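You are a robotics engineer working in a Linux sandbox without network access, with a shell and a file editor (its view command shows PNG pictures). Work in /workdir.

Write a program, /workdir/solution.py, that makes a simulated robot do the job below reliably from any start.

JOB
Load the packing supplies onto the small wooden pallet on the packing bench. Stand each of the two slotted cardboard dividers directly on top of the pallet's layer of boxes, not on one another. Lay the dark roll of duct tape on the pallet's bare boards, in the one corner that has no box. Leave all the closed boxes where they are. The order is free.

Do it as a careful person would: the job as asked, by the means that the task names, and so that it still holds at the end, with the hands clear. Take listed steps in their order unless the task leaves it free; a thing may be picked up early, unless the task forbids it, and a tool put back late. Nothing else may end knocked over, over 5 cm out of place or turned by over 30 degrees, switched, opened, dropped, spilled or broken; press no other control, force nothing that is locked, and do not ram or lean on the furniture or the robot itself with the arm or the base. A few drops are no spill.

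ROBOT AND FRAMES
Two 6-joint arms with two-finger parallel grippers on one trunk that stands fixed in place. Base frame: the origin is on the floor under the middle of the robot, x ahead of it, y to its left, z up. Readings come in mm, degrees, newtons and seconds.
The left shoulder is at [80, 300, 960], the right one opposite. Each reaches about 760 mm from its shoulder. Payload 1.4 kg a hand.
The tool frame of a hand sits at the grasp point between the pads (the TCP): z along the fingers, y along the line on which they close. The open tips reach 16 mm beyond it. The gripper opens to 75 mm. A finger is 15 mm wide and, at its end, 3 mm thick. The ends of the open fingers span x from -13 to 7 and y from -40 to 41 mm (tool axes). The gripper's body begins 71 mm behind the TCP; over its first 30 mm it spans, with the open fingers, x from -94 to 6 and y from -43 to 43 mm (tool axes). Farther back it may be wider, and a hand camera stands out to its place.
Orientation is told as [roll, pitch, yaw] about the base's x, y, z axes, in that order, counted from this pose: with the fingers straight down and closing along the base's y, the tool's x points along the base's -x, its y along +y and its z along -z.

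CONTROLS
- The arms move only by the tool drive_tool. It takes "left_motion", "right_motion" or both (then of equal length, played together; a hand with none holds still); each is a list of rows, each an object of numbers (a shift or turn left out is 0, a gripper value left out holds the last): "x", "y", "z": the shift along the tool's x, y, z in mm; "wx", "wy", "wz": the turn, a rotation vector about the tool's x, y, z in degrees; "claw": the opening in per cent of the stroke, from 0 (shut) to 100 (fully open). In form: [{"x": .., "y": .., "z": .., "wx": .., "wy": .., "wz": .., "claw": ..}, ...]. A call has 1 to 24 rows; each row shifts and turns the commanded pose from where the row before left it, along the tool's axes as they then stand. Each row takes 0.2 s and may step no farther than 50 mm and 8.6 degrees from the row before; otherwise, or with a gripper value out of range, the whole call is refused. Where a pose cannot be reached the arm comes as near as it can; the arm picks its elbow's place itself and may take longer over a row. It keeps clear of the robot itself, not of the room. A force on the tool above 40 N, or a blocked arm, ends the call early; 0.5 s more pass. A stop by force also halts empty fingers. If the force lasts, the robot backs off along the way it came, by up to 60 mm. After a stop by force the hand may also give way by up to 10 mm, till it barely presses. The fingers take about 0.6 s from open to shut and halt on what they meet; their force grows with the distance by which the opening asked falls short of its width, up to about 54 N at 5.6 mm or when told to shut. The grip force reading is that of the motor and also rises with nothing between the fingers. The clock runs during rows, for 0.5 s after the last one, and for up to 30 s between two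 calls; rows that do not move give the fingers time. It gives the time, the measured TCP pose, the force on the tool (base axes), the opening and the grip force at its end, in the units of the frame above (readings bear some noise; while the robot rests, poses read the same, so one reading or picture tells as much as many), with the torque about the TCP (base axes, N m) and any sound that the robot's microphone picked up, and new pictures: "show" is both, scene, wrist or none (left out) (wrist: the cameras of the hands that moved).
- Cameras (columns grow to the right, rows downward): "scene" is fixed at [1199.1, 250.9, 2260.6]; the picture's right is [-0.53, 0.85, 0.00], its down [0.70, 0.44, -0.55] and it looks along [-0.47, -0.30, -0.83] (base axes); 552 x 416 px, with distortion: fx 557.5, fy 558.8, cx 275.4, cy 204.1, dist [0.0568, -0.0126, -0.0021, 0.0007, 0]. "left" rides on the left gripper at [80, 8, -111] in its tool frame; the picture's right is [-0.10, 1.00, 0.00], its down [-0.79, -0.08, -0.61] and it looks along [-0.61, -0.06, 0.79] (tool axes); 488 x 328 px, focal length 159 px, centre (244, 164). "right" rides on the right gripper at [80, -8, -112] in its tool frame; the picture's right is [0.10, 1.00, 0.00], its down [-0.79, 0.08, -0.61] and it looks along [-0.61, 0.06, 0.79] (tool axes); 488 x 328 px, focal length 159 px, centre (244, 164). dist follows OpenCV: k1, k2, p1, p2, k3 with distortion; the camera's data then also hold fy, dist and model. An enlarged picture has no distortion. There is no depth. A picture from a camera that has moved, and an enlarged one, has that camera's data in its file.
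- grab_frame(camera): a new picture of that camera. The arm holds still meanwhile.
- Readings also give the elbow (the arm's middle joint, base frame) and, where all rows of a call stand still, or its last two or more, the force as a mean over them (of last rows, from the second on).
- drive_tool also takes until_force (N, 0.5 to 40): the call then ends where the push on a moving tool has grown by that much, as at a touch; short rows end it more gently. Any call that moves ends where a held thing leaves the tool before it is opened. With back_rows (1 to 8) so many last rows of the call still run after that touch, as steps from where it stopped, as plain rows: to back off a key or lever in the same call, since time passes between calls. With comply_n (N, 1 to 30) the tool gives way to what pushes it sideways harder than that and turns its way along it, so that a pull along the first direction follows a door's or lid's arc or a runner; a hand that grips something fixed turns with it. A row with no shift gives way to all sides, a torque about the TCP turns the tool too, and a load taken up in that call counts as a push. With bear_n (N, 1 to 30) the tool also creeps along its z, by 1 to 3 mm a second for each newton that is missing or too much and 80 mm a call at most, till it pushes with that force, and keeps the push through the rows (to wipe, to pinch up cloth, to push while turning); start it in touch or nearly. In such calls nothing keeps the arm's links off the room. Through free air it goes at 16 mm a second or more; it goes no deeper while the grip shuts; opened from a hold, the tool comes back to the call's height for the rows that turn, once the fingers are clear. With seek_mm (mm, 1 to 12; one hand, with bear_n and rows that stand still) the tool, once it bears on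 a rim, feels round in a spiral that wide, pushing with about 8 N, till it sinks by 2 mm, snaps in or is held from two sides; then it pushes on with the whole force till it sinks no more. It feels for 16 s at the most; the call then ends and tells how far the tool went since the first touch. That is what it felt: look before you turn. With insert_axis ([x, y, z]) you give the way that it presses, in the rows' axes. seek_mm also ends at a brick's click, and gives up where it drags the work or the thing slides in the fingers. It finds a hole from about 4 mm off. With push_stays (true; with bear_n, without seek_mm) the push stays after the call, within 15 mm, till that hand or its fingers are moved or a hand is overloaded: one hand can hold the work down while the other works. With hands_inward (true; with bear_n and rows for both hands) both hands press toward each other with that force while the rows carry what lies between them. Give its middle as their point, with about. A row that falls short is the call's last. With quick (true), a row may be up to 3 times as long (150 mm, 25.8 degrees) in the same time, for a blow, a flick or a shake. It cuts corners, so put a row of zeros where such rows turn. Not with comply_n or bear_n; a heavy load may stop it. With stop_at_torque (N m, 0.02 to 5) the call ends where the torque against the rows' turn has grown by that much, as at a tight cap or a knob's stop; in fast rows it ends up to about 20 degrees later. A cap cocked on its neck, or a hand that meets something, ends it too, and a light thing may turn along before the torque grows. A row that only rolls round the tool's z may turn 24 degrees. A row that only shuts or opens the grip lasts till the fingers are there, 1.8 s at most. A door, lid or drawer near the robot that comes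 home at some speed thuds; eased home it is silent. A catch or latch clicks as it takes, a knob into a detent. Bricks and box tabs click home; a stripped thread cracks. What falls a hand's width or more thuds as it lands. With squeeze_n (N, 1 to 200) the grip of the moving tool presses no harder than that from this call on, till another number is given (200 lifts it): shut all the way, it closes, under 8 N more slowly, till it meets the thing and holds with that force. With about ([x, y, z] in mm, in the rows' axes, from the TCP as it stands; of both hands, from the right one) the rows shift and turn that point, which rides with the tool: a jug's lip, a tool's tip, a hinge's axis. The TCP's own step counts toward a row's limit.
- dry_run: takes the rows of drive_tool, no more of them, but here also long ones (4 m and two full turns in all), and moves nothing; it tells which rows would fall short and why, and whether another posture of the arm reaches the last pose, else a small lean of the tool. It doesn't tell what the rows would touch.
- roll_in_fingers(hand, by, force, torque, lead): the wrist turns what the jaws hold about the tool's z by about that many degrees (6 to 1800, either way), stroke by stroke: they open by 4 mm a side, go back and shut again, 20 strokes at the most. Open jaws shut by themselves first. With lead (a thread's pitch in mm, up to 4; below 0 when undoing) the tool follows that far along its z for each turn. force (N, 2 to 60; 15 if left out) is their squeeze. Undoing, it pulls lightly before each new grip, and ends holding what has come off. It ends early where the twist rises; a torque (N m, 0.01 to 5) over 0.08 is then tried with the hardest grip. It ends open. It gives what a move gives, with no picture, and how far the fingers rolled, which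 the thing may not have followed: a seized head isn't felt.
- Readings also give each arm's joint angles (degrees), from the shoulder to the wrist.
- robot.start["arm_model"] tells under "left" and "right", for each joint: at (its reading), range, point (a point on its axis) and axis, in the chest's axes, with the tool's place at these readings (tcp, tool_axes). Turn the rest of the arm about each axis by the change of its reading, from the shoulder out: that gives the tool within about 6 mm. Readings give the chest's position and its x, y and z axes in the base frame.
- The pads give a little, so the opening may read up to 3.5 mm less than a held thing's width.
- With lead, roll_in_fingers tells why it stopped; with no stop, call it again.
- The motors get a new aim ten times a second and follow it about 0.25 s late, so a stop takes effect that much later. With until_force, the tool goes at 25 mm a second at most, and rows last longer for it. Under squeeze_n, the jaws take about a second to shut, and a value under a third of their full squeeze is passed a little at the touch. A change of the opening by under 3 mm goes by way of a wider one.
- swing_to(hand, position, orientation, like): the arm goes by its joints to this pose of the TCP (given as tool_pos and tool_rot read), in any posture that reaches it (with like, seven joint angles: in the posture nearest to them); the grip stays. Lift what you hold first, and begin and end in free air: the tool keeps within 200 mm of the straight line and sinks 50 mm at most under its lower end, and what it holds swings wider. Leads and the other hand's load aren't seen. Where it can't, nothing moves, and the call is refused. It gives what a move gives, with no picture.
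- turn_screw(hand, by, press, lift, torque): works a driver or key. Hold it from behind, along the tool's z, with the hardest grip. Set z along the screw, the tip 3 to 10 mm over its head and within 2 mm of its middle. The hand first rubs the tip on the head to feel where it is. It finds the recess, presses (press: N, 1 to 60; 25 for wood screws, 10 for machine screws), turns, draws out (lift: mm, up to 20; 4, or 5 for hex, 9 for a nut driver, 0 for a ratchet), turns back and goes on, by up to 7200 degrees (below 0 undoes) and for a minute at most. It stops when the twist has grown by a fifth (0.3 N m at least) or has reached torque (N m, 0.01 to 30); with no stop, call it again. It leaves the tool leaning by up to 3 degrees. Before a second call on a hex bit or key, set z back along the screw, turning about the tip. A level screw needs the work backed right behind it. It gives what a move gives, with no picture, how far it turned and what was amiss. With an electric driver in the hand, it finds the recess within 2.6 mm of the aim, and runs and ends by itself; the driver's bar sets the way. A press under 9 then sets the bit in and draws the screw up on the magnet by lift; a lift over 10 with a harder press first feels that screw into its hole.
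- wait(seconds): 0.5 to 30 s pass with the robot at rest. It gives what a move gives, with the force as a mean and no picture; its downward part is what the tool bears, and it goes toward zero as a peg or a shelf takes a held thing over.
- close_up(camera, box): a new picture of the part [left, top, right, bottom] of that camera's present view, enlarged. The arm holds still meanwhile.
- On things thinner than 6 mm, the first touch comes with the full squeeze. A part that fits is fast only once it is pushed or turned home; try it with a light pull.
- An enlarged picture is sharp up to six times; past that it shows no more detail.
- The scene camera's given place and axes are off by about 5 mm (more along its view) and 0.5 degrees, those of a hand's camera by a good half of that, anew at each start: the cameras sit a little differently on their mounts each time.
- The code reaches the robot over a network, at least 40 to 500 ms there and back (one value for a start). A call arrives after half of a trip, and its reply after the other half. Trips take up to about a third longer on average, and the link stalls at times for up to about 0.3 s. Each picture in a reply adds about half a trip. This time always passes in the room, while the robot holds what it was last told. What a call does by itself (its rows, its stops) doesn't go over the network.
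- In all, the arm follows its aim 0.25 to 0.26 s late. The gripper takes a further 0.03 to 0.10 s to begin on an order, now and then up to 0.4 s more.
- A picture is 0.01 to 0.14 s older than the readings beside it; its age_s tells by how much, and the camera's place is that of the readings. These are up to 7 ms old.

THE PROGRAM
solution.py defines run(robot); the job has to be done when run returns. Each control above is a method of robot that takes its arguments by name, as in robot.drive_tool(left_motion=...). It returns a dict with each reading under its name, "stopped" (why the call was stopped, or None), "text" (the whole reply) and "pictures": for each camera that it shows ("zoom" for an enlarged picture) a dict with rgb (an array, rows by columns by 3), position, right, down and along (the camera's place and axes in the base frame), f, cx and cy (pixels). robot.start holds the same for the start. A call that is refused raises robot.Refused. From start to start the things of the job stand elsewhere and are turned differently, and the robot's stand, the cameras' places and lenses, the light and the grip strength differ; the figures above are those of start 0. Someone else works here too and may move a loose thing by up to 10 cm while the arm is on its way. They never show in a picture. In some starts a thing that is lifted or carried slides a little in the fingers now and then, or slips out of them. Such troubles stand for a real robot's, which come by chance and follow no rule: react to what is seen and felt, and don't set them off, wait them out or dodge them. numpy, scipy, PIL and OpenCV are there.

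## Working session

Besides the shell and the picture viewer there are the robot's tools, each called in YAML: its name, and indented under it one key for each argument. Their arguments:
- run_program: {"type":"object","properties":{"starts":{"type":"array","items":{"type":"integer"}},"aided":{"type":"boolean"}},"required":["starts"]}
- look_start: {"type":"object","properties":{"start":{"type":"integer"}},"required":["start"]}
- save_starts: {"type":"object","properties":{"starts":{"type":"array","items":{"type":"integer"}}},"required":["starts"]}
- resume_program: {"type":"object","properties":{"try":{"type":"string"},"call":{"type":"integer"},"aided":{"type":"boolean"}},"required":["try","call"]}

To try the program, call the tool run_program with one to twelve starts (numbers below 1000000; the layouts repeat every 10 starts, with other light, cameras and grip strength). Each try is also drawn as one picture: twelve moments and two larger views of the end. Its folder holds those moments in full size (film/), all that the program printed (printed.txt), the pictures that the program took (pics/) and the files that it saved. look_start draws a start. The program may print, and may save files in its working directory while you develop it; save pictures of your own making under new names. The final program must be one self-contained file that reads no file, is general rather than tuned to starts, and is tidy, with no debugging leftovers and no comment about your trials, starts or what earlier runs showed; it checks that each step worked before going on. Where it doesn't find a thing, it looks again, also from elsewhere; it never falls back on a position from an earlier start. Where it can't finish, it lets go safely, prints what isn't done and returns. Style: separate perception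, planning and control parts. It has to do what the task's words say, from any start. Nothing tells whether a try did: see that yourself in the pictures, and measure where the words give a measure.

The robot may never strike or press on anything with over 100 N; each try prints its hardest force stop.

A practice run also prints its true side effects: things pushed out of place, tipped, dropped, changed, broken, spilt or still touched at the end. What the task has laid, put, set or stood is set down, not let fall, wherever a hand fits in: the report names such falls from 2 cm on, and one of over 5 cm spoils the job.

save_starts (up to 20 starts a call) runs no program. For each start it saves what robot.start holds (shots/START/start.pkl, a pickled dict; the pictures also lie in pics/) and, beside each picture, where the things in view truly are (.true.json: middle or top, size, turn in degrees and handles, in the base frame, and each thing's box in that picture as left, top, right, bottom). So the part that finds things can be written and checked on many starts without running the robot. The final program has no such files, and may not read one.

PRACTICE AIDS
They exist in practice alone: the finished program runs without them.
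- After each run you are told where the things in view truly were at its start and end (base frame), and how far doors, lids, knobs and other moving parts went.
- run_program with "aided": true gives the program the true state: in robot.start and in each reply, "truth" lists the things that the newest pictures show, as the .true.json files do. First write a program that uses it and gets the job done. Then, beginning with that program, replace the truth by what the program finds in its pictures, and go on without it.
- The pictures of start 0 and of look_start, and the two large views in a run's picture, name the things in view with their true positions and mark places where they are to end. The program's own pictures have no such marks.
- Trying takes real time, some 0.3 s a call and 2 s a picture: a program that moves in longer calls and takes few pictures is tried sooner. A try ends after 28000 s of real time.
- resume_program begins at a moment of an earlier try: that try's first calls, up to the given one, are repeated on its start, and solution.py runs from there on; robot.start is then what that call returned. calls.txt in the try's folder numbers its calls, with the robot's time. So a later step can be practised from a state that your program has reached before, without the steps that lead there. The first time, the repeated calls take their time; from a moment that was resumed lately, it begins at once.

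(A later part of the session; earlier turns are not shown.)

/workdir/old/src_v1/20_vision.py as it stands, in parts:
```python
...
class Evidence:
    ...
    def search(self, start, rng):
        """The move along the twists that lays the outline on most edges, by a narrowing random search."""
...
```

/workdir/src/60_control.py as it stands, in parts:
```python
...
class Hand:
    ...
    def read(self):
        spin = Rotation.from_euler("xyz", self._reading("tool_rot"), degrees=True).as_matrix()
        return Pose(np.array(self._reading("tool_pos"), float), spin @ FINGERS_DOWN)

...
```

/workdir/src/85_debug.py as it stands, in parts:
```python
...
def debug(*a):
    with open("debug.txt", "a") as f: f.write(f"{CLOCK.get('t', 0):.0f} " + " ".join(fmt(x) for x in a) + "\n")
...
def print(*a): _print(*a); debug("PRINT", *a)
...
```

View /workdir/dev/v.png

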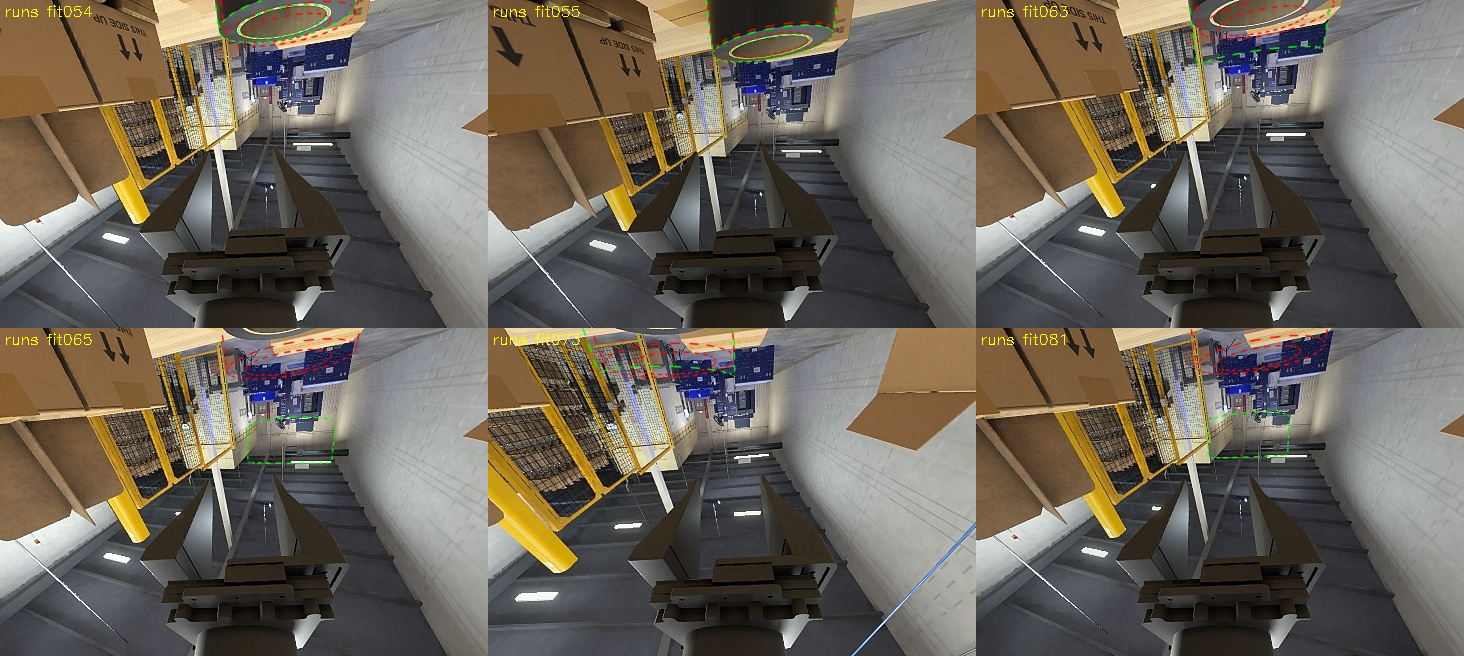

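```bash
cd /workdir && cat src/50_plan.py && cat /tmp/t.py
```

```text
# ======================================================================================
# Planning: grips and places
# ======================================================================================

HOVER = 46.0                                # how high over its place a carried thing arrives
FLATTEST_PINCH = 73.0                       # a roll that asks for a flatter hand is drawn nearer first
FINGER_CORNER = np.array([7.0, 0.0, 16.0])  # the corner of a fingertip that is lowest when the tool leans forward


@dataclass
class Stage:
    """A pose of the tool in a thing's frame, how near the hand has to come to it, and in what strides."""
    pose: Pose
    within: float
    stride: float


@dataclass
class Grip:
    """A way to hold a thing; the poses are the tool's, in the thing's frame."""
    stages: list    # the hand looks from each, and shuts at the last
    then: Pose      # where it goes next
    opening: float  # while it approaches
    widths: tuple   # least and greatest opening while it holds
    cost: float

    @property
    def pose(self):
        return self.stages[-1].pose

    @property
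    def pitch(self):
        return 180 - self.pose.tilt


def divider_grips():
    """Pinches of a panel's free end, near its top, from the side."""
    ends = [(np.array([side * DIVIDER[0] / 2, cross]), 90 + 90 * side, 0.0)
            for side in (-1, 1) for cross in (-CROSS_PANEL_Y, CROSS_PANEL_Y)]
    ends += [(np.array([0, side * DIVIDER[1] / 2]), -90 * side, 8.0) for side in (-1, 1)]
    for end, heading, cost in ends:
        ahead = turn(heading * Z) @ X
        for depth, height, extra in ((53, 120, 0), (42, 118, 3), (30, 118, 9), (20, 108, 15)):
            for pitch in range(50, 96, 5):
                pose = Pose(np.array([*end, height]) + depth * ahead, tool_axes(heading, pitch))
                stages = [Stage(pose.shifted(-(depth + 85) * ahead + 30 * Z), 25, 30),
                          Stage(pose.shifted(-(depth + 32) * ahead), 6, 30), Stage(pose, 2.5, 25)]
                yield Grip(stages, pose.shifted(28 * Z), 60.0, (0.2, 5.0), cost + extra + 0.1 * abs(pitch - 75))


def dip_stages(frame, corner, pitch):
    """Stages that dip the fingertips' lowest corner into a roll, at this point of a frame that faces the roll."""
    pose = frame @ Pose(np.array(corner), tool_axes(0, pitch)) @ Pose(-FINGER_CORNER, np.eye(3))
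    ahead, dip = frame.R[:, 0], TAPE_HEIGHT - corner[2]
    return [Stage(pose.shifted(-75 * ahead + 95 * Z), 25, 30), Stage(pose.shifted(-20 * ahead + (dip + 22) * Z), 6, 30),
            Stage(pose.shifted((dip + 7) * Z), 3, 15), Stage(pose, 2.2, 9)]


def tape_grips(heading, deepest=28.0, chord=42.0):
    """Pinches of the roll's wall at its left or right, as steep as reach allows.

    One finger dips into the hole, as deep as lets it take up only `chord` of the hole's width.
    """
    for pitch in range(30, 84, 2):
        slope = np.radians(pitch)
        dip = min(deepest, (chord - 15 * np.cos(slope)) / np.tan(slope))
        behind, before = dip * np.tan(slope), min(dip / np.tan(slope), 15 * np.cos(slope))
        inner = np.sqrt(HOLE_RADIUS ** 2 - ((behind + before) / 2) ** 2)
        for side in (-1, 1):
            for swing in (0, -8, 8):
                frame = Pose.upright([0, 0, 0], heading + swing)
                corner = [(behind - before) / 2, side * (inner + TAPE_RADIUS) / 2, TAPE_HEIGHT - dip]
                stages = dip_stages(frame, corner, pitch)
                lifted = stages[-1].pose.shifted(frame([-8, 0, 28]))
                yield Grip(stages, lifted, 58.0, (12.0, 36.0), 0.5 * pitch + 0.05 * abs(swing) + 0.5 * side)


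def pinch_deep(grips):
    """Whether the best of these grips on a roll is steep enough to dip well into it."""
    return bool(grips) and grips[0].pitch < FLATTEST_PINCH


def tape_hooks(heading, pull, play=4.0):
    """Ways to draw a far roll nearer: the shut fingers dip into its hole and pull at the near rim."""
    frame = Pose.upright([0, 0, 0], heading)
    for pitch in range(60, 80, 2):
        for dip in (9.0, 7.0, 5.0):
            corner = [dip * np.tan(np.radians(pitch)) + play - HOLE_RADIUS, 0, TAPE_HEIGHT - dip]
            stages = dip_stages(frame, corner, pitch)
            pulled = stages[-1].pose.shifted(frame([-pull - play, 0, 0]))
            yield Grip(stages, pulled, 0.0, (-5.0, 5.0), 0.5 * pitch - dip)


@dataclass
class Hold:
    """A thing in a hand."""
    hand: object
    thing: Thing
    grip: Grip
    held: Pose  # the thing's pose in the tool frame

    @property
    def pose(self):
        return self.hand.pose @ self.held

    @property
    def swing(self):
        """How far the thing has swung down in the fingers, beyond what a level hand makes up for."""
        return max(min(self.grip.pose.tilt, 92) - self.held.inverse().tilt, 0)

    @property
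    def loose(self):
        """Whether a roll has slid so far that little is left of the fingers' dip into it."""
        meant, left = (TAPE_HEIGHT - tool(FINGER_CORNER)[2] for tool in (self.grip.pose, self.held.inverse()))
        return self.thing.shape is TAPE_SHAPE and left < min(0.7 * meant, meant - 4)

    def envelope(self):
        """Points in the tool frame that the thing takes up, or would if it swung; those may come nearer to things."""
        points, up = self.thing.shape.points, 15 * self.held.R[:, 2]
        foot = points[points[:, 2] == 0]
        swings = [swung(self.held, angle - self.swing)(foot) + up for angle in self.thing.shape.swings]
        return np.vstack([self.held(points), *swings])

    def over(self, place, height=0.0):
        """The tool pose that holds the thing's lowest point so high over where it is to rest.

        A thing that has swung down stays a little tilted, or the hand's camera would meet the boxes.
        """
        tool, points = place @ swung(self.held, -self.swing / 3).inverse(), self.thing.shape.points
        hanging = tool(self.held(points))
        return tool.shifted((place(points) - hanging)[hanging[:, 2].argmin()] + height * Z)

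    def arrival(self, place):
        return self.over(place, HOVER)


@dataclass
class Move:
    hand: object
    grip: Grip
    place: Pose = None  # none if the thing is only drawn nearer


class Planner:
    """Chooses the hand, the grip and the place for a thing."""

    def __init__(self, hands, pallet, things):
        self.hands, self.pallet, self.things = hands, pallet, things
        self.side = 1.0    # the end of the pallet at which the supplies wait
        self.known = 320   # how far from the pallet's middle the bench is known at that end
        self.centred = []  # things that lay in the middle of a stand at the last survey
        self.in_vain = []  # tool poses at which a hand has had to give up an approach

    def note_supplies(self):
        """Notes on which side the supplies wait, and the box that the tape lies on."""
        waiting = [thing for thing in self.things if thing.seen and not self.pallet.holds(thing)]
        if waiting and not any(thing.tries for thing in self.things):
            self.known = 800
            self.side = np.sign(sum(self.pallet.pose.local(thing.pose.p)[1] for thing in waiting))
        for thing in waiting:
            raised = thing.pose.p[2] - self.pallet.bench
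            if thing.shape is TAPE_SHAPE and abs(raised - BOX[2]) < 25 and not self.pallet.stands:
                x, y, _ = BOX / 2 + [15, 50, 0]
                self.pallet.stands = [block(Pose(thing.pose.p, self.pallet.pose.R), [-x, -y, -raised], [x, y, 0])]
        self.centred = [thing for thing in waiting for stand in self.pallet.stands
                        if np.linalg.norm(stand.pose(stand.half * Z) - thing.pose.p) < 15]

    def solids(self, hand, without=None):
        """All that a hand has to keep clear of."""
        plate, mast = block(ORIGIN, [-120, -450, 800], [130, 450, 890]), block(ORIGIN, [-50, -30, 800], [10, 30, 2000])
        unknown = block(self.pallet.pose, [-230, self.side * self.known, -210], [1200, self.side * 1500, 130])
        return [plate, mast, unknown, *self.pallet.solids(), *solids_of(self.things, without),
                *(other.body() for other in self.hands if other is not hand)]

    def hazard(self, points):
        """How bad it would be to lose a thing at these points: worse high up, and near the bench's edge."""
        inside = self.pallet.pose.local(points)[..., 0] + PALLET[0] / 2
        return ((points[..., 2] - self.pallet.bench) / 100) ** 2 + np.maximum(90 - inside, 0) / 15

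    def _grips(self, hand, thing, pose, for_tape=tape_grips):
        """The grips that a hand can make on a thing in this pose, best first; those that keep failing come late."""
        heading = bearing(pose.p - hand.arm.base) - pose.yaw
        space, usable = Space(hand.arm, self.solids(hand, thing), 60.0), []
        for grip in for_tape(heading) if thing.shape is TAPE_SHAPE else divider_grips():
            stops = [pose @ grip.then, *(pose @ stage.pose for stage in grip.stages)]
            slack, gap = space.room(stops)
            if slack > 2 and gap > 3:
                failures = sum(min(map(vain.distance_to, stops)) < 30 for vain in self.in_vain)
                room = min(slack, 9) + 0.1 * min(slack, 25) + 0.3 * min(gap, 20)
                usable.append((grip.cost + 15 * max(failures - 1, 0) - room, grip))
        return [grip for _, grip in sorted(usable, key=lambda pair: pair[0])]

    def _layer_places(self, thing, least_margin=8.0):
        """Places for a divider on the boxes, best first; the first divider goes to one end, best the far one."""
        placed = solids_of([other for other in self.things
                            if other.seen and abs(other.pose.p[2] - self.pallet.top) < 15], thing)
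        places = []
        for yaw, x, y in product((0, 90, -15, 15, -30, 30, -45, 45), range(-100, 101, 20), range(-200, 201, 10)):
            pose = self.pallet.pose @ Pose.upright([x, y, 0], yaw)
            margin, points = self.pallet.margin_on_layer(pose), pose(middles(DIVIDER_SHAPE.top) * [1, 1, 0.2])
            gap = min((solid.distance(points).min() for solid in placed), default=99)
            if margin > least_margin and gap > 25 and self.pallet.off_gaps(pose) > 20:
                room = 0.0 if placed else 0.1 * abs(y) - 0.05 * self.side * y
                places.append((min(margin, 26) + 0.4 * min(gap, 70) + room - 0.2 * abs(yaw) - 0.03 * abs(x), pose))
        return [pose for _, pose in sorted(places, key=lambda pair: -pair[0])]

    def _stopovers(self, thing, taker):
        """Places to leave a thing at for the other hand: on the bench beside the pallet, or at the layer's edge."""
        solids, places = self.solids(taker, thing), []
        near = 105 if thing.shape is DIVIDER_SHAPE else 130
        for y, x in product(range(390, 640, 30), range(-near, 1, 30)):
            pose = self.pallet.pose @ Pose.upright([x, self.side * y, self.pallet.bench - self.pallet.top])
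            points = pose(thing.shape.points * [1, 1, 0.5] + 40 * Z)
            if min(solid.distance(points).min() for solid in solids) > 25 and self._grips(taker, thing, pose):
                places.append(pose)
        return places + (self._layer_places(thing, -25.0) if thing.shape is DIVIDER_SHAPE else [])

    def goals(self, thing):
        if thing.shape is DIVIDER_SHAPE:
            return self._layer_places(thing)
        off_boxes = self.pallet.pose.R @ [*np.multiply(self.pallet.shape.free, [4, 7]), 0]
        return [Pose(self.pallet.corner + off_boxes, self.pallet.pose.R)]

    def place_for(self, hold, places, spare=0.0):
        """The first of these places, turned as suits the hand, at which it can set down what it holds, or None."""
        arm, tools = hold.hand.arm, (hold.over(ORIGIN), hold.arrival(ORIGIN))
        space = Space(arm, self.solids(hold.hand, hold.thing), 50.0)
        spins = turn(np.arange(0, 360, hold.thing.shape.symmetry or 5)[:, None] * Z)
        R = np.reshape([place.R for place in places], (-1, 1, 3, 3)) @ spins
        p = np.reshape([place.p for place in places], (-1, 1, 3)) + [R @ tool.p for tool in tools]
        joints, slack = arm.solve(p, R @ tools[0].R)
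        askew, slack = np.abs(wrap(bearing(R @ tools[0].R[:, 2]) - bearing(p[0] - arm.base))), slack.min(0)
        in_reach = np.flatnonzero((slack > 6 + spare).any(1))
        for k in in_reach[::len(in_reach) // 60 + 1]:
            gap = space.gaps(joints[:, k]).min((0, 2))
            usable = (slack[k] > 6 + spare) & (gap > 3 + spare)
            if usable.any():
                merit = np.minimum(slack[k], 20) + np.minimum(gap, 25) - 0.2 * askew[k]
                return Pose(places[k].p, R[k, np.where(usable, merit, -np.inf).argmax()])
        return None

    def choices(self, hold, place):
        """Lists of places for a held thing: the planned one, others that serve, then any to take it up again from."""
        yield from ([place], [place])
        yield from (self.goals(hold.thing) for _ in range(2))
        yield self._stopovers(hold.thing, hold.hand) + [hold.thing.pose]

    def _move_to(self, hand, thing, grips, places, spare=0.0):
        for grip in grips:
            place = self.place_for(Hold(hand, thing, grip, grip.pose.inverse()), places, spare)
            if place:
                return Move(hand, grip, place)
        return None

    def _draw_nearer(self, hand, thing, grips):
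        """For a roll in the middle of its box that is too far for a deep pinch: as short a pull as helps. Else None."""
        if thing.shape is not TAPE_SHAPE or thing not in self.centred or any(map(pinch_deep, grips)):
            return None
        toward = unit((hand.arm.base - thing.pose.p) * [1, 1, 0])
        pull = next((pull for pull in (18.0, 25.0)
                     if pinch_deep(self._grips(hand, thing, thing.pose.shifted((pull - 8) * toward)))), 32.0)
        hooks = self._grips(hand, thing, thing.pose, partial(tape_hooks, pull=pull))
        return Move(hand, hooks[0]) if hooks else None

    def _moves(self, thing, hands):
        grips, goals = {hand: self._grips(hand, thing, thing.pose) for hand in hands}, self.goals(thing)
        ends = np.array([pose.p for pose in (thing.pose, *goals[:1])])
        hands = sorted(hands, key=lambda hand: np.linalg.norm(ends - hand.arm.base, axis=1).max())
        if thing.tries <= 2:
            yield from (self._draw_nearer(hand, thing, grips.values()) for hand in hands)
        for spare in (4.0, 0.0) if thing.shape is TAPE_SHAPE else (0.0,):
            yield from (self._move_to(hand, thing, grips[hand][:30], goals[:8], spare) for hand in hands)
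        yield from (self._move_to(hand, thing, grips[hand][::2], goals, spare=8.0) for hand in hands)
        for hand, other in permutations(self.hands):
            if grips.get(hand):
                yield self._move_to(hand, thing, grips[hand][::2], self._stopovers(thing, other))

    def plan(self, thing, hands):
        """A move of one of these hands that brings a thing to its goal or a step toward it, or None."""
        return next(filter(None, self._moves(thing, hands)), None)


import pickle,sys,time,numpy as np
sys.path.insert(0,'/workdir')
import solution as S
class R:
    Refused=Exception
    start=pickle.load(open('/workdir/shots/117/start.pkl','rb'))
for tx,ty,px,py in [(743,231,610,-250),(748,276,610,-250),(730,151,610,-300),(735,130,610,-300),(760,200,660,-300),(766,200,660,-300),(772,200,660,-300),(778,200,660,-300),(785,200,660,-300),(795,200,660,-300),(790,135,660,-300),(766,135,660,-300),(766,280,660,-250)]:
    j=S.Job(R()); 
    j.pallet=S.Pallet(S.LayerShape((-1,1)),S.Pose.upright([px,py,1070])); j.planner=S.Planner(j.hands,j.pallet,j.things)
    for t,p in zip(j.things,([px+5,py-138,1070],[px+60,py+112,1070],[tx,ty,970])): t.pose,t.seen=S.Pose.upright(p),True
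    j.planner.note_supplies(); j.things[2].tries=1
    t0=time.time(); m=j.planner.plan(j.things[2],j.hands)
    print(tx,ty, m and (m.hand.side, round(m.grip.pitch), 'hook %.0f'%(m.grip.then.distance_to(m.grip.pose)-4) if m.place is None else 'pinch'), '%.1fs'%(time.time()-t0), j.hands[0].arm.low, j.hands[0].arm.zero.round(1), j.hands[0].arm.sign, j.hands[1].arm.sign) if tx==743 else print(tx,ty, m and (m.hand.side, round(m.grip.pitch), 'hook %.0f'%(m.grip.then.distance_to(m.grip.pose)-4) if m.place is None else 'pinch'), '%.1fs'%(time.time()-t0))
```

```bash
cd /workdir && python3 - <<'E'
import re,glob,numpy as np
rows=[]
for f in sorted(glob.glob('runs/0[34]*_start*/debug.txt')):
    L=open(f).read().splitlines()
    for i,l in enumerate(L):
        m=re.search(r'sight \d+ (\w+) <.*s ([\d.]+) n (\d+)> moved \[([^\]]*)\]',l)
        if m and any('learn' in x for x in L[i+1:i+3]) and 'sight' not in L[i+1] and 'held' not in L[i+1]:
            d=np.linalg.norm([float(x) for x in m.group(4).split()])
            rows.append((f[5:18],m.group(1),float(m.group(2)),int(m.group(3)),round(d,1)))
print(len(rows))
for r in rows:
    if r[2]<0.7 or r[4]>18: print(r)
E
```

```text
717
('031_start132/', 'layer', 0.91, 96, np.float64(39.8))
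('031_start132/', 'layer', 0.62, 110, np.float64(12.0))
('031_start132/', 'divider', 0.89, 40, np.float64(21.6))
('031_start132/', 'tape', 0.82, 76, np.float64(24.2))
('031_start133/', 'layer', 0.9, 97, np.float64(30.3))
('031_start133/', 'layer', 0.78, 110, np.float64(22.5))
('031_start134/', 'layer', 0.96, 88, np.float64(21.2))
('031_start134/', 'layer', 0.71, 110, np.float64(81.5))
('031_start135/', 'layer', 0.83, 91, np.float64(42.6))
('031_start135/', 'layer', 0.6, 110, np.float64(45.6))
('031_start135/', 'divider', 0.76, 41, np.float64(29.3))
('031_start135/', 'divider', 0.69, 26, np.float64(0.8))
('031_start135/', 'divider', 0.61, 28, np.float64(2.0))
('031_start135/', 'tape', 0.92, 78, np.float64(24.3))
('031_start136/', 'layer', 0.94, 92, np.float64(21.6))
('031_start136/', 'layer', 0.83, 110, np.float64(28.6))
('031_start136/', 'divider', 0.69, 27, np.float64(2.7))
('031_start137/', 'layer', 0.87, 94, np.float64(23.5))
('031_start137/', 'layer', 0.82, 110, np.float64(28.7))
('031_start137/', 'divider', 0.65, 28, np.float64(3.1))
('031_start137/', 'divider', 0.66, 26, np.float64(4.1))
('031_start137/', 'divider', 0.68, 28, np.float64(0.7))
('031_start138/', 'layer', 0.69, 110, np.float64(11.6))
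('031_start138/', 'divider', 0.69, 28, np.float64(1.5))
('031_start138/', 'divider', 0.66, 27, np.float64(3.6))
('031_start138/', 'divider', 0.68, 30, np.float64(2.3))
('031_start139/', 'layer', 0.89, 98, np.float64(52.9))
('031_start139/', 'layer', 0.7, 110, np.float64(39.7))
('031_start141/', 'layer', 0.91, 101, np.float64(52.5))
('031_start141/', 'layer', 0.71, 110, np.float64(35.5))
('031_start142/', 'layer', 0.92, 97, np.float64(51.1))
('031_start142/', 'divider', 0.85, 41, np.float64(23.3))
('031_start143/', 'layer', 0.6, 110, np.float64(21.5))
('032_start144/', 'layer', 0.65, 110, np.float64(71.1))
('032_start145/', 'layer', 0.91, 92, np.float64(49.4))
('032_start145/', 'divider', 0.89, 39, np.float64(22.2))
('032_start145/', 'divider', 0.86, 41, np.float64(22.5))
('032_start145/', 'divider', 0.67, 28, np.float64(2.8))
('032_start145/', 'tape', 0.88, 69, np.float64(22.9))
('032_start146/', 'layer', 0.93, 92, np.float64(20.5))
('032_start146/', 'divider', 0.61, 27, np.float64(2.9))
('032_start147/', 'layer', 0.9, 94, np.float64(32.0))
('032_start147/', 'layer', 0.82, 110, np.float64(30.8))
('032_start147/', 'divider', 0.67, 29, np.float64(0.8))
('032_start147/', 'tape', 0.95, 77, np.float64(18.7))
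('034_start117/', 'layer', 0.55, 61, np.float64(88.9))
('035_start117/', 'divider', 0.76, 54, np.float64(25.9))
('035_start117/', 'divider', 0.69, 44, np.float64(45.5))
('038_start165/', 'layer', 0.87, 92, np.float64(51.9))
('038_start165/', 'tape', 0.87, 67, np.float64(23.1))
('038_start165/', 'tape', 0.86, 69, np.float64(24.3))
('038_start165/', 'tape', 0.88, 62, np.float64(23.4))
('038_start165/', 'tape', 0.86, 61, np.float64(23.4))
('038_start165/', 'tape', 0.86, 62, np.float64(24.8))
('038_start165/', 'tape', 0.88, 62, np.float64(23.4))
('038_start165/', 'tape', 0.86, 60, np.float64(23.3))
('038_start165/', 'tape', 0.88, 62, np.float64(24.4))
('039_start135/', 'layer', 0.82, 92, np.float64(42.4))
('039_start135/', 'layer', 0.59, 110, np.float64(45.2))
('039_start135/', 'divider', 0.8, 41, np.float64(28.3))
('039_start135/', 'divider', 0.67, 26, np.float64(2.1))
('039_start135/', 'divider', 0.8, 41, np.float64(28.6))
('039_start135/', 'divider', 0.67, 37, np.float64(9.5))
('039_start165/', 'layer', 0.86, 92, np.float64(52.1))
('039_start165/', 'divider', 0.65, 27, np.float64(1.7))
('039_start165/', 'tape', 0.87, 67, np.float64(23.2))
('039_start174/', 'layer', 0.89, 88, np.float64(18.9))
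('039_start174/', 'layer', 0.72, 110, np.float64(78.7))
('039_start174/', 'divider', 0.67, 44, np.float64(6.8))
('039_start174/', 'divider', 0.66, 46, np.float64(2.7))
('039_start174/', 'divider', 0.65, 49, np.float64(2.4))
('039_start174/', 'divider', 0.67, 47, np.float64(2.5))
('039_start174/', 'divider', 0.59, 30, np.float64(2.1))
('039_start175/', 'layer', 0.93, 92, np.float64(44.5))
('039_start175/', 'tape', 0.87, 69, np.float64(26.5))
('039_start185/', 'layer', 0.88, 91, np.float64(59.2))
('039_start185/', 'layer', 0.5, 110, np.float64(59.4))
('039_start185/', 'divider', 0.85, 39, np.float64(22.5))
('039_start185/', 'divider', 0.67, 27, np.float64(2.1))
('039_start185/', 'divider', 0.85, 41, np.float64(23.2))
('039_start185/', 'divider', 0.64, 28, np.float64(3.9))
('039_start195/', 'layer', 0.87, 91, np.float64(40.9))
('039_start195/', 'layer', 0.55, 110, np.float64(55.2))
('039_start195/', 'divider', 0.83, 39, np.float64(25.3))
('039_start195/', 'divider', 0.82, 41, np.float64(26.5))
('039_start195/', 'divider', 0.67, 28, np.float64(4.5))
('039_start195/', 'divider', 0.63, 26, np.float64(3.9))
('039_start195/', 'divider', 0.62, 27, np.float64(3.4))
('040_start176/', 'layer', 0.83, 92, np.float64(20.7))
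('040_start176/', 'layer', 0.79, 110, np.float64(22.5))
('040_start176/', 'divider', 0.66, 28, np.float64(2.6))
('040_start177/', 'layer', 0.88, 93, np.float64(30.5))
('040_start177/', 'layer', 0.67, 110, np.float64(27.5))
('040_start177/', 'divider', 0.81, 36, np.float64(18.2))
('040_start177/', 'divider', 0.83, 42, np.float64(18.7))
('040_start177/', 'divider', 0.65, 28, np.float64(3.8))
('040_start178/', 'layer', 0.93, 89, np.float64(25.7))
('040_start205/', 'layer', 0.89, 91, np.float64(55.2))
('040_start205/', 'layer', 0.57, 110, np.float64(52.2))
('040_start205/', 'divider', 0.83, 39, np.float64(22.2))
('040_start205/', 'divider', 0.82, 41, np.float64(23.7))
('040_start205/', 'divider', 0.67, 28, np.float64(4.6))
('040_start205/', 'divider', 0.62, 26, np.float64(2.0))
('040_start215/', 'layer', 0.88, 91, np.float64(48.6))
('040_start215/', 'divider', 0.82, 39, np.float64(19.3))
('040_start215/', 'divider', 0.68, 27, np.float64(2.0))
('040_start215/', 'divider', 0.82, 41, np.float64(23.3))
('040_start215/', 'divider', 0.61, 28, np.float64(4.5))
('040_start215/', 'divider', 0.63, 26, np.float64(3.2))
('040_start215/', 'divider', 0.61, 28, np.float64(3.7))
('040_start215/', 'tape', 0.86, 70, np.float64(25.8))
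('040_start225/', 'layer', 0.89, 91, np.float64(55.2))
('040_start225/', 'layer', 0.52, 110, np.float64(50.5))
('040_start225/', 'divider', 0.87, 40, np.float64(23.1))
('040_start225/', 'divider', 0.84, 41, np.float64(22.8))
('040_start235/', 'layer', 0.93, 91, np.float64(42.3))
('040_start235/', 'tape', 0.83, 68, np.float64(21.3))
('040_start245/', 'layer', 0.78, 91, np.float64(33.6))
('040_start245/', 'layer', 0.63, 110, np.float64(58.3))
('040_start245/', 'divider', 0.69, 40, np.float64(1.6))
('040_start245/', 'divider', 0.64, 27, np.float64(3.3))
('040_start245/', 'tape', 0.64, 19, np.float64(30.7))
```

```bash
cd /workdir && for r in 039_start165 039_start135 039_start175 039_start185 039_start195 040_start205 040_start215 040_start225 040_start235 040_start245 040_start177; do echo "== $r"; grep -h "plan tape\|PRINT\|survey\|truth\|at grip\|grip \|held" runs/$r/debug.txt | awk '/plan tape/{f=1} f' | sed -e 's/survey divider.*tape True/survey/' | cut -c1-190 | head -24; done
```

```text
== 039_start165
254 plan tape [784.5 196.9 970.3] left [-19.6   2.8  51.7] pitch 76.00 None None
266 plan tape [764.3 199.6 961.8] left [ -8.6 -44.1  48.3] pitch 74.00 [529.7 -96.2 960.7] -30.34
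289 grip miss [-0.7 -2.4 -0.3] [0.4 1.  0.2] thing [763.4 200.1 962.3]
293 grip 19.60 54.10
301 held 18.90 3.50 [ -8.6 -44.3  49.9] pitch 71.19 swing 0
306 PRINT Setback: the left hand was stopped: stopped in row 1 (left hand): the held thing left the tool; the commanded pose is now the measured one.
318 survey [614.1 136.5 860. ] 0;
318 plan tape [614.1 136.5 860. ] right [-30.   33.1  44. ] pitch 64.00 [529.7 -96.2 960.7] -15.34
338 plan tape [615.1 136.7 862.1] right [-30.   33.1  44. ] pitch 64.00 [529.7 -96.2 960.7] -15.34
376 grip miss [ 4.  -1.6 -1.3] [ 0.5 -0.3 -0.2] thing [619.6 140.3 864.7]
380 grip 23.40 53.40
388 held 21.70 7.25 [-36.9  31.4  45. ] pitch 57.43 swing 0
395 held 21.70 0.87 [-35.9  30.8  45. ] pitch 56.98 swing 0
403 held 21.70 0.36 [-36.2  30.9  44.8] pitch 57.47 swing 0
408 held 21.70 0.48 [-36.   30.8  45.1] pitch 57.05 swing 0
435 survey [535.5 -96.1 959.6] -11;
435 PRINT Done: both dividers stand on the boxes and the tape lies in the free corner.
== 039_start135
316 plan tape [778.4 198.4 963.8] left [-15.9   2.3  50.1] pitch 74.00 None None
329 plan tape [770.7 200.1 957.9] left [-21.7   3.1  51.1] pitch 70.00 None None
376 grip miss [ 2.9 -0.   4.4] [-0.1 -0.4 -0. ] thing [764.5 201.3 956.5]
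379 grip 0.00 37.00
407 survey [738.  204.7 962.9] -0;
407 plan tape [738.  204.7 962.9] left [ -9.2 -43.7  45.8] pitch 68.00 [521.8 -95.4 953.7] -30.31
419 plan tape [731.1 205.7 958.4] left [ -9.6 -43.7  44. ] pitch 64.00 [521.8 -95.4 953.7] -30.31
441 grip miss [ 0.6 -0.  -1.2] [0.5 0.1 0.1] thing [728.3 206.1 957.7]
444 grip 23.00 54.30
450 held 23.00 5.94 [ -6.2 -43.6  43.1] pitch 57.86 swing 0
455 PRINT Setback: the left hand was stopped: stopped in row 1 (left hand): the held thing left the tool; the commanded pose is now the measured one.
468 survey [550.6 222.8 852.7] -0;
468 plan tape [550.6 222.8 852.7] left [ -3.5 -44.6  37.8] pitch 52.00 [521.8 -95.4 953.7] -45.31
483 plan tape [546.2 222.8 853. ] left [ -3.7 -44.6  37.8] pitch 52.00 [521.8 -95.4 953.7] -45.31
505 grip miss [0.4 0.6 0. ] [ 0.1 -0.2  0.1] thing [545.7 223.5 852.1]
508 grip 23.40 54.00
514 held 22.70 1.26 [ -0.6 -44.7  37.8] pitch 50.43 swing 0
522 held 22.70 0.43 [ -0.9 -44.   37.4] pitch 50.70 swing 0
527 held 22.70 1.91 [ -0.8 -44.4  37.5] pitch 50.50 swing 0
531 held 22.70 0.15 [ -0.7 -44.5  37.7] pitch 50.71 swing 0
556 survey [525.1 -95.6 952.8] -45;
556 PRINT Done: both dividers stand on the boxes and the tape lies in the free corner.
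== 039_start175
251 plan tape [786.2 196.4 967.7] left [-22.8   3.3  52.1] pitch 74.00 None None
264 plan tape [770.  198.6 962.5] left [-21.7   3.1  51.1] pitch 70.00 None None
288 grip miss [ 2.   0.1 -2.3] [ 0.  -0.2  0.2] thing [769.1 198.7 963.2]
291 grip 0.00 37.90
315 survey [768.9 198.9 967.4] -0;
315 plan tape [768.9 198.9 967.4] left [ -8.1 -44.2  49.1] pitch 76.00 [533.  -98.4 959.8] -30.17
329 plan tape [755.4 201.4 961.1] left [ -9.1 -43.9  47.5] pitch 72.00 [533.  -98.4 959.8] -30.17
352 grip miss [ 0.8 -4.8 -1.6] [ 0.   0.7 -1.1] thing [751.5 202.3 959.6]
355 grip 21.80 53.80
363 held 20.40 4.07 [-10.2 -44.   47.9] pitch 68.45 swing 0
372 held 20.40 0.73 [-10.2 -44.4  47.8] pitch 68.24 swing 0
378 held 20.40 2.77 [-10.4 -44.3  48. ] pitch 68.21 swing 0
384 held 20.10 2.13 [-10.1 -43.5  47.3] pitch 67.21 swing 0
414 survey [ 535.1 -100.5  957. ] -30;
414 PRINT Done: both dividers stand on the boxes and the tape lies in the free corner.
== 039_start185
223 plan tape [772.3 203.3 962.5] left [-21.7   3.   51.1] pitch 70.00 None None
234 plan tape [768.2 204.1 959.2] left [-23.7   3.2  51.5] pitch 68.00 None None
252 grip miss [-2.7  0.6  0.6] [0.3 1.6 0. ] thing [768.5 204.4 960. ]
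255 grip 0.00 36.00
278 survey [764.  204.8 962.6] -0;
278 plan tape [764.  204.8 962.6] left [ -8.1 -44.2  48.3] pitch 74.00 [523.3 -92.  955.3] -29.65
290 plan tape [759.5 205.3 960.1] left [ -8.5 -44.   47.5] pitch 72.00 [523.3 -92.  955.3] -29.65
310 grip miss [ 2.7 -1.  -0.3] [-0.4  0.6 -1. ] thing [757.5 205.9 959.6]
313 grip 17.60 53.50
319 held 17.60 0.89 [-11.3 -47.3  50.5] pitch 72.29 swing 0
325 PRINT Setback: the left hand was stopped: stopped in row 6 (left hand): the held thing left the tool; the commanded pose is now the measured one.
336 survey [480.3 164.8 852.7] -0;
336 plan tape [480.3 164.8 852.7] right [ 30.6 -33.4  36.4] pitch 44.00 [523.3 -92.  955.3] -64.65
356 plan tape [478.5 161.7 855. ] right [ 30.2 -34.   36.6] pitch 42.00 [523.3 -92.  955.3] -64.65
391 PRINT Setback: the right hand doesn't get to the tape.
399 survey [478.3 161.6 852.8] -0;
399 plan tape [478.3 161.6 852.8] right [ 30.5 -33.7  36.6] pitch 42.00 [523.3 -92.  955.3] -64.65
412 plan tape [476.9 160.7 851.8] right [ 30.5 -33.7  36.6] pitch 42.00 [523.3 -92.  955.3] -64.65
435 grip miss [ 2.1  0.9 -0.2] [ 0.1  0.  -0.2] thing [481.2 164.6 855. ]
438 grip 21.90 54.60
443 held 21.60 0.35 [ 30.3 -31.5  33.7] pitch 41.40 swing 0
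450 held 21.60 0.63 [ 30.1 -31.9  33.6] pitch 41.26 swing 0
455 held 21.60 0.65 [ 30.9 -32.3  33.4] pitch 40.80 swing 0
459 held 21.60 0.65 [ 31.1 -32.6  33.8] pitch 41.45 swing 0
== 039_start195
239 plan tape [770.1 200.7 961.4] left [-21.7   3.   51.1] pitch 70.00 None None
251 plan tape [769.8 201.3 960.8] left [-21.7   3.   51.1] pitch 70.00 None None
271 grip miss [-1.2  1.   1.9] [0.2 1.5 0.2] thing [769.1 201.7 961. ]
274 grip 0.00 41.30
298 survey [759.6 202.3 961. ] -0;
298 plan tape [759.6 202.3 961. ] left [ -8.3 -44.2  48.3] pitch 74.00 [522.1 -92.5 956.4] -29.82
310 plan tape [759.2 202.1 960.5] left [ -8.3 -44.1  48.3] pitch 74.00 [522.1 -92.5 956.4] -29.82
330 grip miss [ 2.9 -4.  -1.4] [-1.3 -0.  -2.2] thing [756.  202.9 959.3]
334 grip 21.80 53.60
341 held 20.70 2.95 [-14.5 -47.9  49.2] pitch 71.04 swing 0
349 held 19.10 1.56 [-15.2 -48.   51.7] pitch 72.26 swing 0
354 held 19.10 2.33 [-15.5 -47.7  51.3] pitch 72.17 swing 0
359 held 19.10 1.51 [-15.1 -47.3  52.4] pitch 73.27 swing 0
384 survey [523.1 -98.1 950.8] -35;
384 PRINT Done: both dividers stand on the boxes and the tape lies in the free corner.
== 040_start205
207 plan tape [777.4 197.2 964.8] left [-15.9   2.3  50.1] pitch 74.00 None None
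218 plan tape [773.  198.5 962.1] left [-21.7   3.1  51.1] pitch 70.00 None None
233 grip miss [ 0.7  1.1 -1. ] [0.2 0.7 0.3] thing [773.3 198.7 963. ]
235 grip 0.00 41.20
251 survey [774.5 197.6 964.5] -0;
251 plan tape [774.5 197.6 964.5] left [-19.2   2.7  50.6] pitch 72.00 None None
261 plan tape [771.3 197.9 962.1] left [-21.7   3.1  51.1] pitch 70.00 None None
279 grip miss [ 2.2 -0.2 -0.6] [0.2 0.6 0.1] thing [770.3 198.5 962.5]
281 grip 0.00 41.50
302 survey [765.6 199.4 964.4] -0;
302 plan tape [765.6 199.4 964.4] left [ -8.3 -44.2  49.1] pitch 76.00 [524.2 -96.2 956. ] -30.14
312 plan tape [762.3 199.7 962.6] left [ -8.6 -44.1  48.3] pitch 74.00 [524.2 -96.2 956. ] -30.14
331 grip miss [-1.9  0.4  1.1] [ 0.5 -0.2  0.7] thing [759.5 200.2 961.6]
334 grip 19.70 53.90
340 PRINT Setback: the left hand was stopped: stopped in row 2 (left hand): the held thing left the tool; the commanded pose is now the measured one.
353 survey [765.6 197.6 965.4] -3;
353 plan tape [765.6 197.6 965.4] left [ -6.5 -44.5  49.1] pitch 76.00 [524.2 -96.2 956. ] -30.14
364 plan tape [762.2 198.1 963.6] left [ -6.8 -44.4  48.3] pitch 74.00 [524.2 -96.2 956. ] -30.14
384 grip miss [ 1.5 -1.   0.4] [-0.2  0.3 -0.8] thing [759.7 198.8 962.5]
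387 grip 21.40 54.00
393 held 21.40 1.31 [-12.4 -46.   48. ] pitch 71.52 swing 0
400 held 20.70 2.42 [-13.5 -46.8  49.7] pitch 69.63 swing 0
404 held 20.70 1.39 [-13.3 -46.1  49. ] pitch 68.64 swing 0
408 held 20.70 0.38 [-13.5 -46.2  49.2] pitch 68.94 swing 0
== 040_start215
220 plan tape [779.4 198.8 967.2] left [-11.6   1.6  49.7] pitch 76.00 None None
230 plan tape [768.4 200.3 963.7] left [-21.7   3.1  51.1] pitch 70.00 None None
248 grip miss [-2.1  1.6  0.8] [0.  1.6 0.4] thing [770.  200.1 965.3]
250 grip 0.00 38.10
264 survey [776.4 199.4 967.3] -0;
264 plan tape [776.4 199.4 967.3] left [-15.9   2.2  50.1] pitch 74.00 None None
274 plan tape [767.  200.7 961.9] left [-23.7   3.2  51.5] pitch 68.00 None None
296 grip miss [-1.4  0.2 -0.8] [0.  0.1 0. ] thing [767.6 200.9 963.1]
298 grip 0.00 38.30
315 survey [771.9 200.2 966.4] -0;
315 plan tape [771.9 200.2 966.4] left [ -8.1 -44.3  49.9] pitch 78.00 [525.8 -93.7 958.5] -30.33
326 plan tape [764.7 201.2 963. ] left [ -8.8 -44.1  48.3] pitch 74.00 [525.8 -93.7 958.5] -30.33
345 grip miss [ 1.8 -3.3 -2.7] [-0.1  0.8 -1.3] thing [761.7 202.  961.9]
348 grip 22.00 53.80
354 held 21.70 2.63 [ -9.1 -43.8  46.2] pitch 72.50 swing 0
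362 held 21.70 0.67 [ -9.6 -43.7  46.4] pitch 72.33 swing 0
367 held 21.70 0.60 [ -9.3 -43.6  46.3] pitch 72.23 swing 0
371 held 21.70 0.16 [ -9.3 -43.6  46.6] pitch 72.00 swing 0
395 survey [525.  -92.8 957.4] -30;
395 PRINT Done: both dividers stand on the boxes and the tape lies in the free corner.
== 040_start225
294 plan tape [777.6 199.1 963.9] left [-15.9   2.2  50.1] pitch 74.00 None None
306 plan tape [771.  200.7 959. ] left [-21.7   3.1  51.1] pitch 70.00 None None
326 grip miss [0.  0.9 0.9] [0.2 0.8 0. ] thing [770.  201.1 959.2]
329 grip 0.00 38.20
352 survey [766.  201.3 964. ] 0;
352 plan tape [766.  201.3 964. ] left [-23.7   3.3  51.5] pitch 68.00 None None
364 plan tape [760.8 202.  959.8] left [ -8.8 -44.   47.5] pitch 72.00 [524.4 -95.3 954.6] -30.02
384 grip miss [ 0.9 -3.5 -2.1] [ 0.3  0.7 -0.4] thing [757.  202.9 958.8]
387 grip 23.40 53.90
394 PRINT Setback: the left hand was stopped: stopped in row 1 (left hand): the held thing left the tool; the commanded pose is now the measured one.
409 survey [759.6 202.5 964.1] 0;
409 plan tape [759.6 202.5 964.1] left [ -8.6 -44.1  48.3] pitch 74.00 [524.4 -95.3 954.6] -30.02
421 plan tape [753.8 203.2 960.8] left [ -9.  -43.9  47.5] pitch 72.00 [524.4 -95.3 954.6] -30.02
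440 grip miss [ 0.1 -3.8 -1.9] [ 0.4  0.9 -0.4] thing [751. 204. 960.]
443 grip 23.80 54.00
450 held 23.40 1.92 [ -6.8 -45.5  46.4] pitch 70.10 swing 0
459 held 22.60 3.40 [ -8.5 -46.4  47.3] pitch 67.28 swing 0
464 held 22.60 1.08 [ -8.5 -45.7  47.3] pitch 67.22 swing 0
470 held 22.60 0.53 [ -8.9 -45.8  46.8] pitch 66.64 swing 0
496 survey [526.5 -98.7 952.8] -25;
496 PRINT Done: both dividers stand on the boxes and the tape lies in the free corner.
== 040_start235
224 plan tape [780.3 194.7 968.1] left [-11.6   1.7  49.7] pitch 76.00 None None
236 plan tape [771.6 196.3 964.6] left [-21.7   3.2  51.1] pitch 70.00 None None
256 grip miss [ 1.8 -1.2 -0.4] [-0.1 -0.3 -0.3] thing [772.2 196.5 966. ]
259 grip 0.00 41.20
283 survey [768.4 197.3 967.9] 1;
283 plan tape [768.4 197.3 967.9] left [-21.7   3.4  51.1] pitch 70.00 None None
295 plan tape [761.1 198.1 962.8] left [-23.7   3.7  51.5] pitch 68.00 None None
313 grip miss [-0.3 -0.5  0.1] [ 0.1  1.5 -0.3] thing [759.4 198.7 962.7]
315 grip 0.00 41.60
337 survey [755.5 200.1 967.9] 1;
337 plan tape [755.5 200.1 967.9] left [ -9.5 -43.8  47.5] pitch 72.00 [525.8 -98.9 960. ] -25.42
349 plan tape [748.9 201.  964. ] left [-10.  -43.6  46.6] pitch 70.00 [525.8 -98.9 960. ] -25.42
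370 grip miss [2.1 1.  1. ] [-0.3  1.  -0.3] thing [747.1 201.6 963.8]
372 grip 23.20 54.00
380 held 20.90 9.60 [-16.5 -45.3  51. ] pitch 59.54 swing 0
391 held 20.90 0.56 [-16.8 -44.9  50.3] pitch 59.00 swing 0
396 held 20.90 2.09 [-17.1 -45.   50.8] pitch 60.51 swing 0
400 held 20.90 0.94 [-16.6 -44.8  50.4] pitch 59.35 swing 0
427 survey [ 528.1 -103.4  957.5] -31;
427 PRINT Done: both dividers stand on the boxes and the tape lies in the free corner.
== 040_start245
218 plan tape [777.1 200.2 966.6] left [-15.9   2.2  50.1] pitch 74.00 None None
229 plan tape [770.  201.7 963. ] left [-21.7   3.   51.1] pitch 70.00 None None
246 grip miss [ 1.1  0.  -1.7] [0.1 0.4 0.2] thing [768.9 202.  963.2]
249 grip 0.00 41.50
266 survey [773.5 200.5 966.1] -0;
266 plan tape [773.5 200.5 966.1] left [-19.2   2.6  50.6] pitch 72.00 None None
277 plan tape [767.5 201.3 962.4] left [-23.7   3.2  51.5] pitch 68.00 None None
294 grip miss [ 3.6  1.5 -0.6] [0.1 0.2 0.6] thing [766.7 201.8 962.7]
297 grip 0.00 41.30
313 survey [772.2 200.8 966.1] -0;
313 plan tape [772.2 200.8 966.1] left [ -7.8 -44.3  49.9] pitch 78.00 [525.  -93.2 958.6] -30.10
325 plan tape [765.6 201.7 962.7] left [ -8.2 -44.2  49.1] pitch 76.00 [525.  -93.2 958.6] -30.10
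345 grip miss [ 0.2 -1.7  0.6] [ 0.3  0.8 -0.6] thing [762.  202.6 960.9]
348 grip 17.70 53.80
353 PRINT Setback: the left hand was stopped: stopped in row 1 (left hand): the held thing left the tool; the commanded pose is now the measured one.
366 survey [779.2 206.9 966. ] 1;
366 plan tape [779.2 206.9 966. ] left [ -8.  -44.3  50.7] pitch 80.00 [525.  -93.2 958.6] -30.10
377 plan tape [772.1 207.7 968.1] left [ -8.4 -44.2  49.9] pitch 78.00 [525.  -93.2 958.6] -30.10
382 PRINT Setback: the tape doesn't show where it was.
391 survey [779.6 207.  966.3] 1;
391 plan tape [779.6 207.  966.3] left [ -8.2 -44.3  50.7] pitch 80.00 [525.  -93.2 958.6] -30.10
402 PRINT Setback: the tape doesn't show where it was.
411 survey [779.5 207.  966.3] 1;
411 plan tape [779.5 207.  966.3] left [ 4.8 44.8 50.7] pitch 80.00 [525.  -93.2 958.6] -10.10
== 040_start177
274 plan tape [714.2 185.9 961.6] left [-10.7 -43.4  43.1] pitch 62.00 [469.2 -38.9 952.4] -25.42
288 plan tape [721.8 183.7 965.6] left [-10.4 -43.5  44.9] pitch 66.00 [469.2 -38.9 952.4] -25.42
330 grip miss [ 3.2 -0.3 -0.1] [-1.6 -0.9 -1.8] thing [724.  183.6 967.9]
334 grip 23.80 57.30
341 held 23.30 2.18 [-12.2 -43.4  45. ] pitch 64.92 swing 0
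346 PRINT Setback: the left hand was stopped: stopped in row 8 (left hand): the held thing left the tool; the commanded pose is now the measured one.
359 survey [550.7 121.7 850.6] -0;
359 plan tape [550.7 121.7 850.6] left [15.8 43.3 37.2] pitch 34.00 [469.2 -38.9 952.4] -0.42
378 plan tape [555.9 119.6 852.3] left [16.1 43.2 37.2] pitch 34.00 [469.2 -38.9 952.4] -0.42
404 grip miss [-0.6 -1.  -3. ] [0.1 0.4 0.1] thing [557.3 119.4 854.5]
408 grip 21.60 58.20
414 held 21.60 1.30 [15.8 43.3 33.5] pitch 33.94 swing 0
425 held 21.10 4.82 [14.7 43.6 34.7] pitch 29.24 swing 0
435 held 21.10 2.31 [14.5 43.7 34.9] pitch 29.05 swing 0
446 held 21.10 0.81 [14.9 43.7 34.5] pitch 29.21 swing 0
469 survey [466.9 -41.1 951.3] -0;
469 PRINT Done: both dividers stand on the boxes and the tape lies in the free corner.
```

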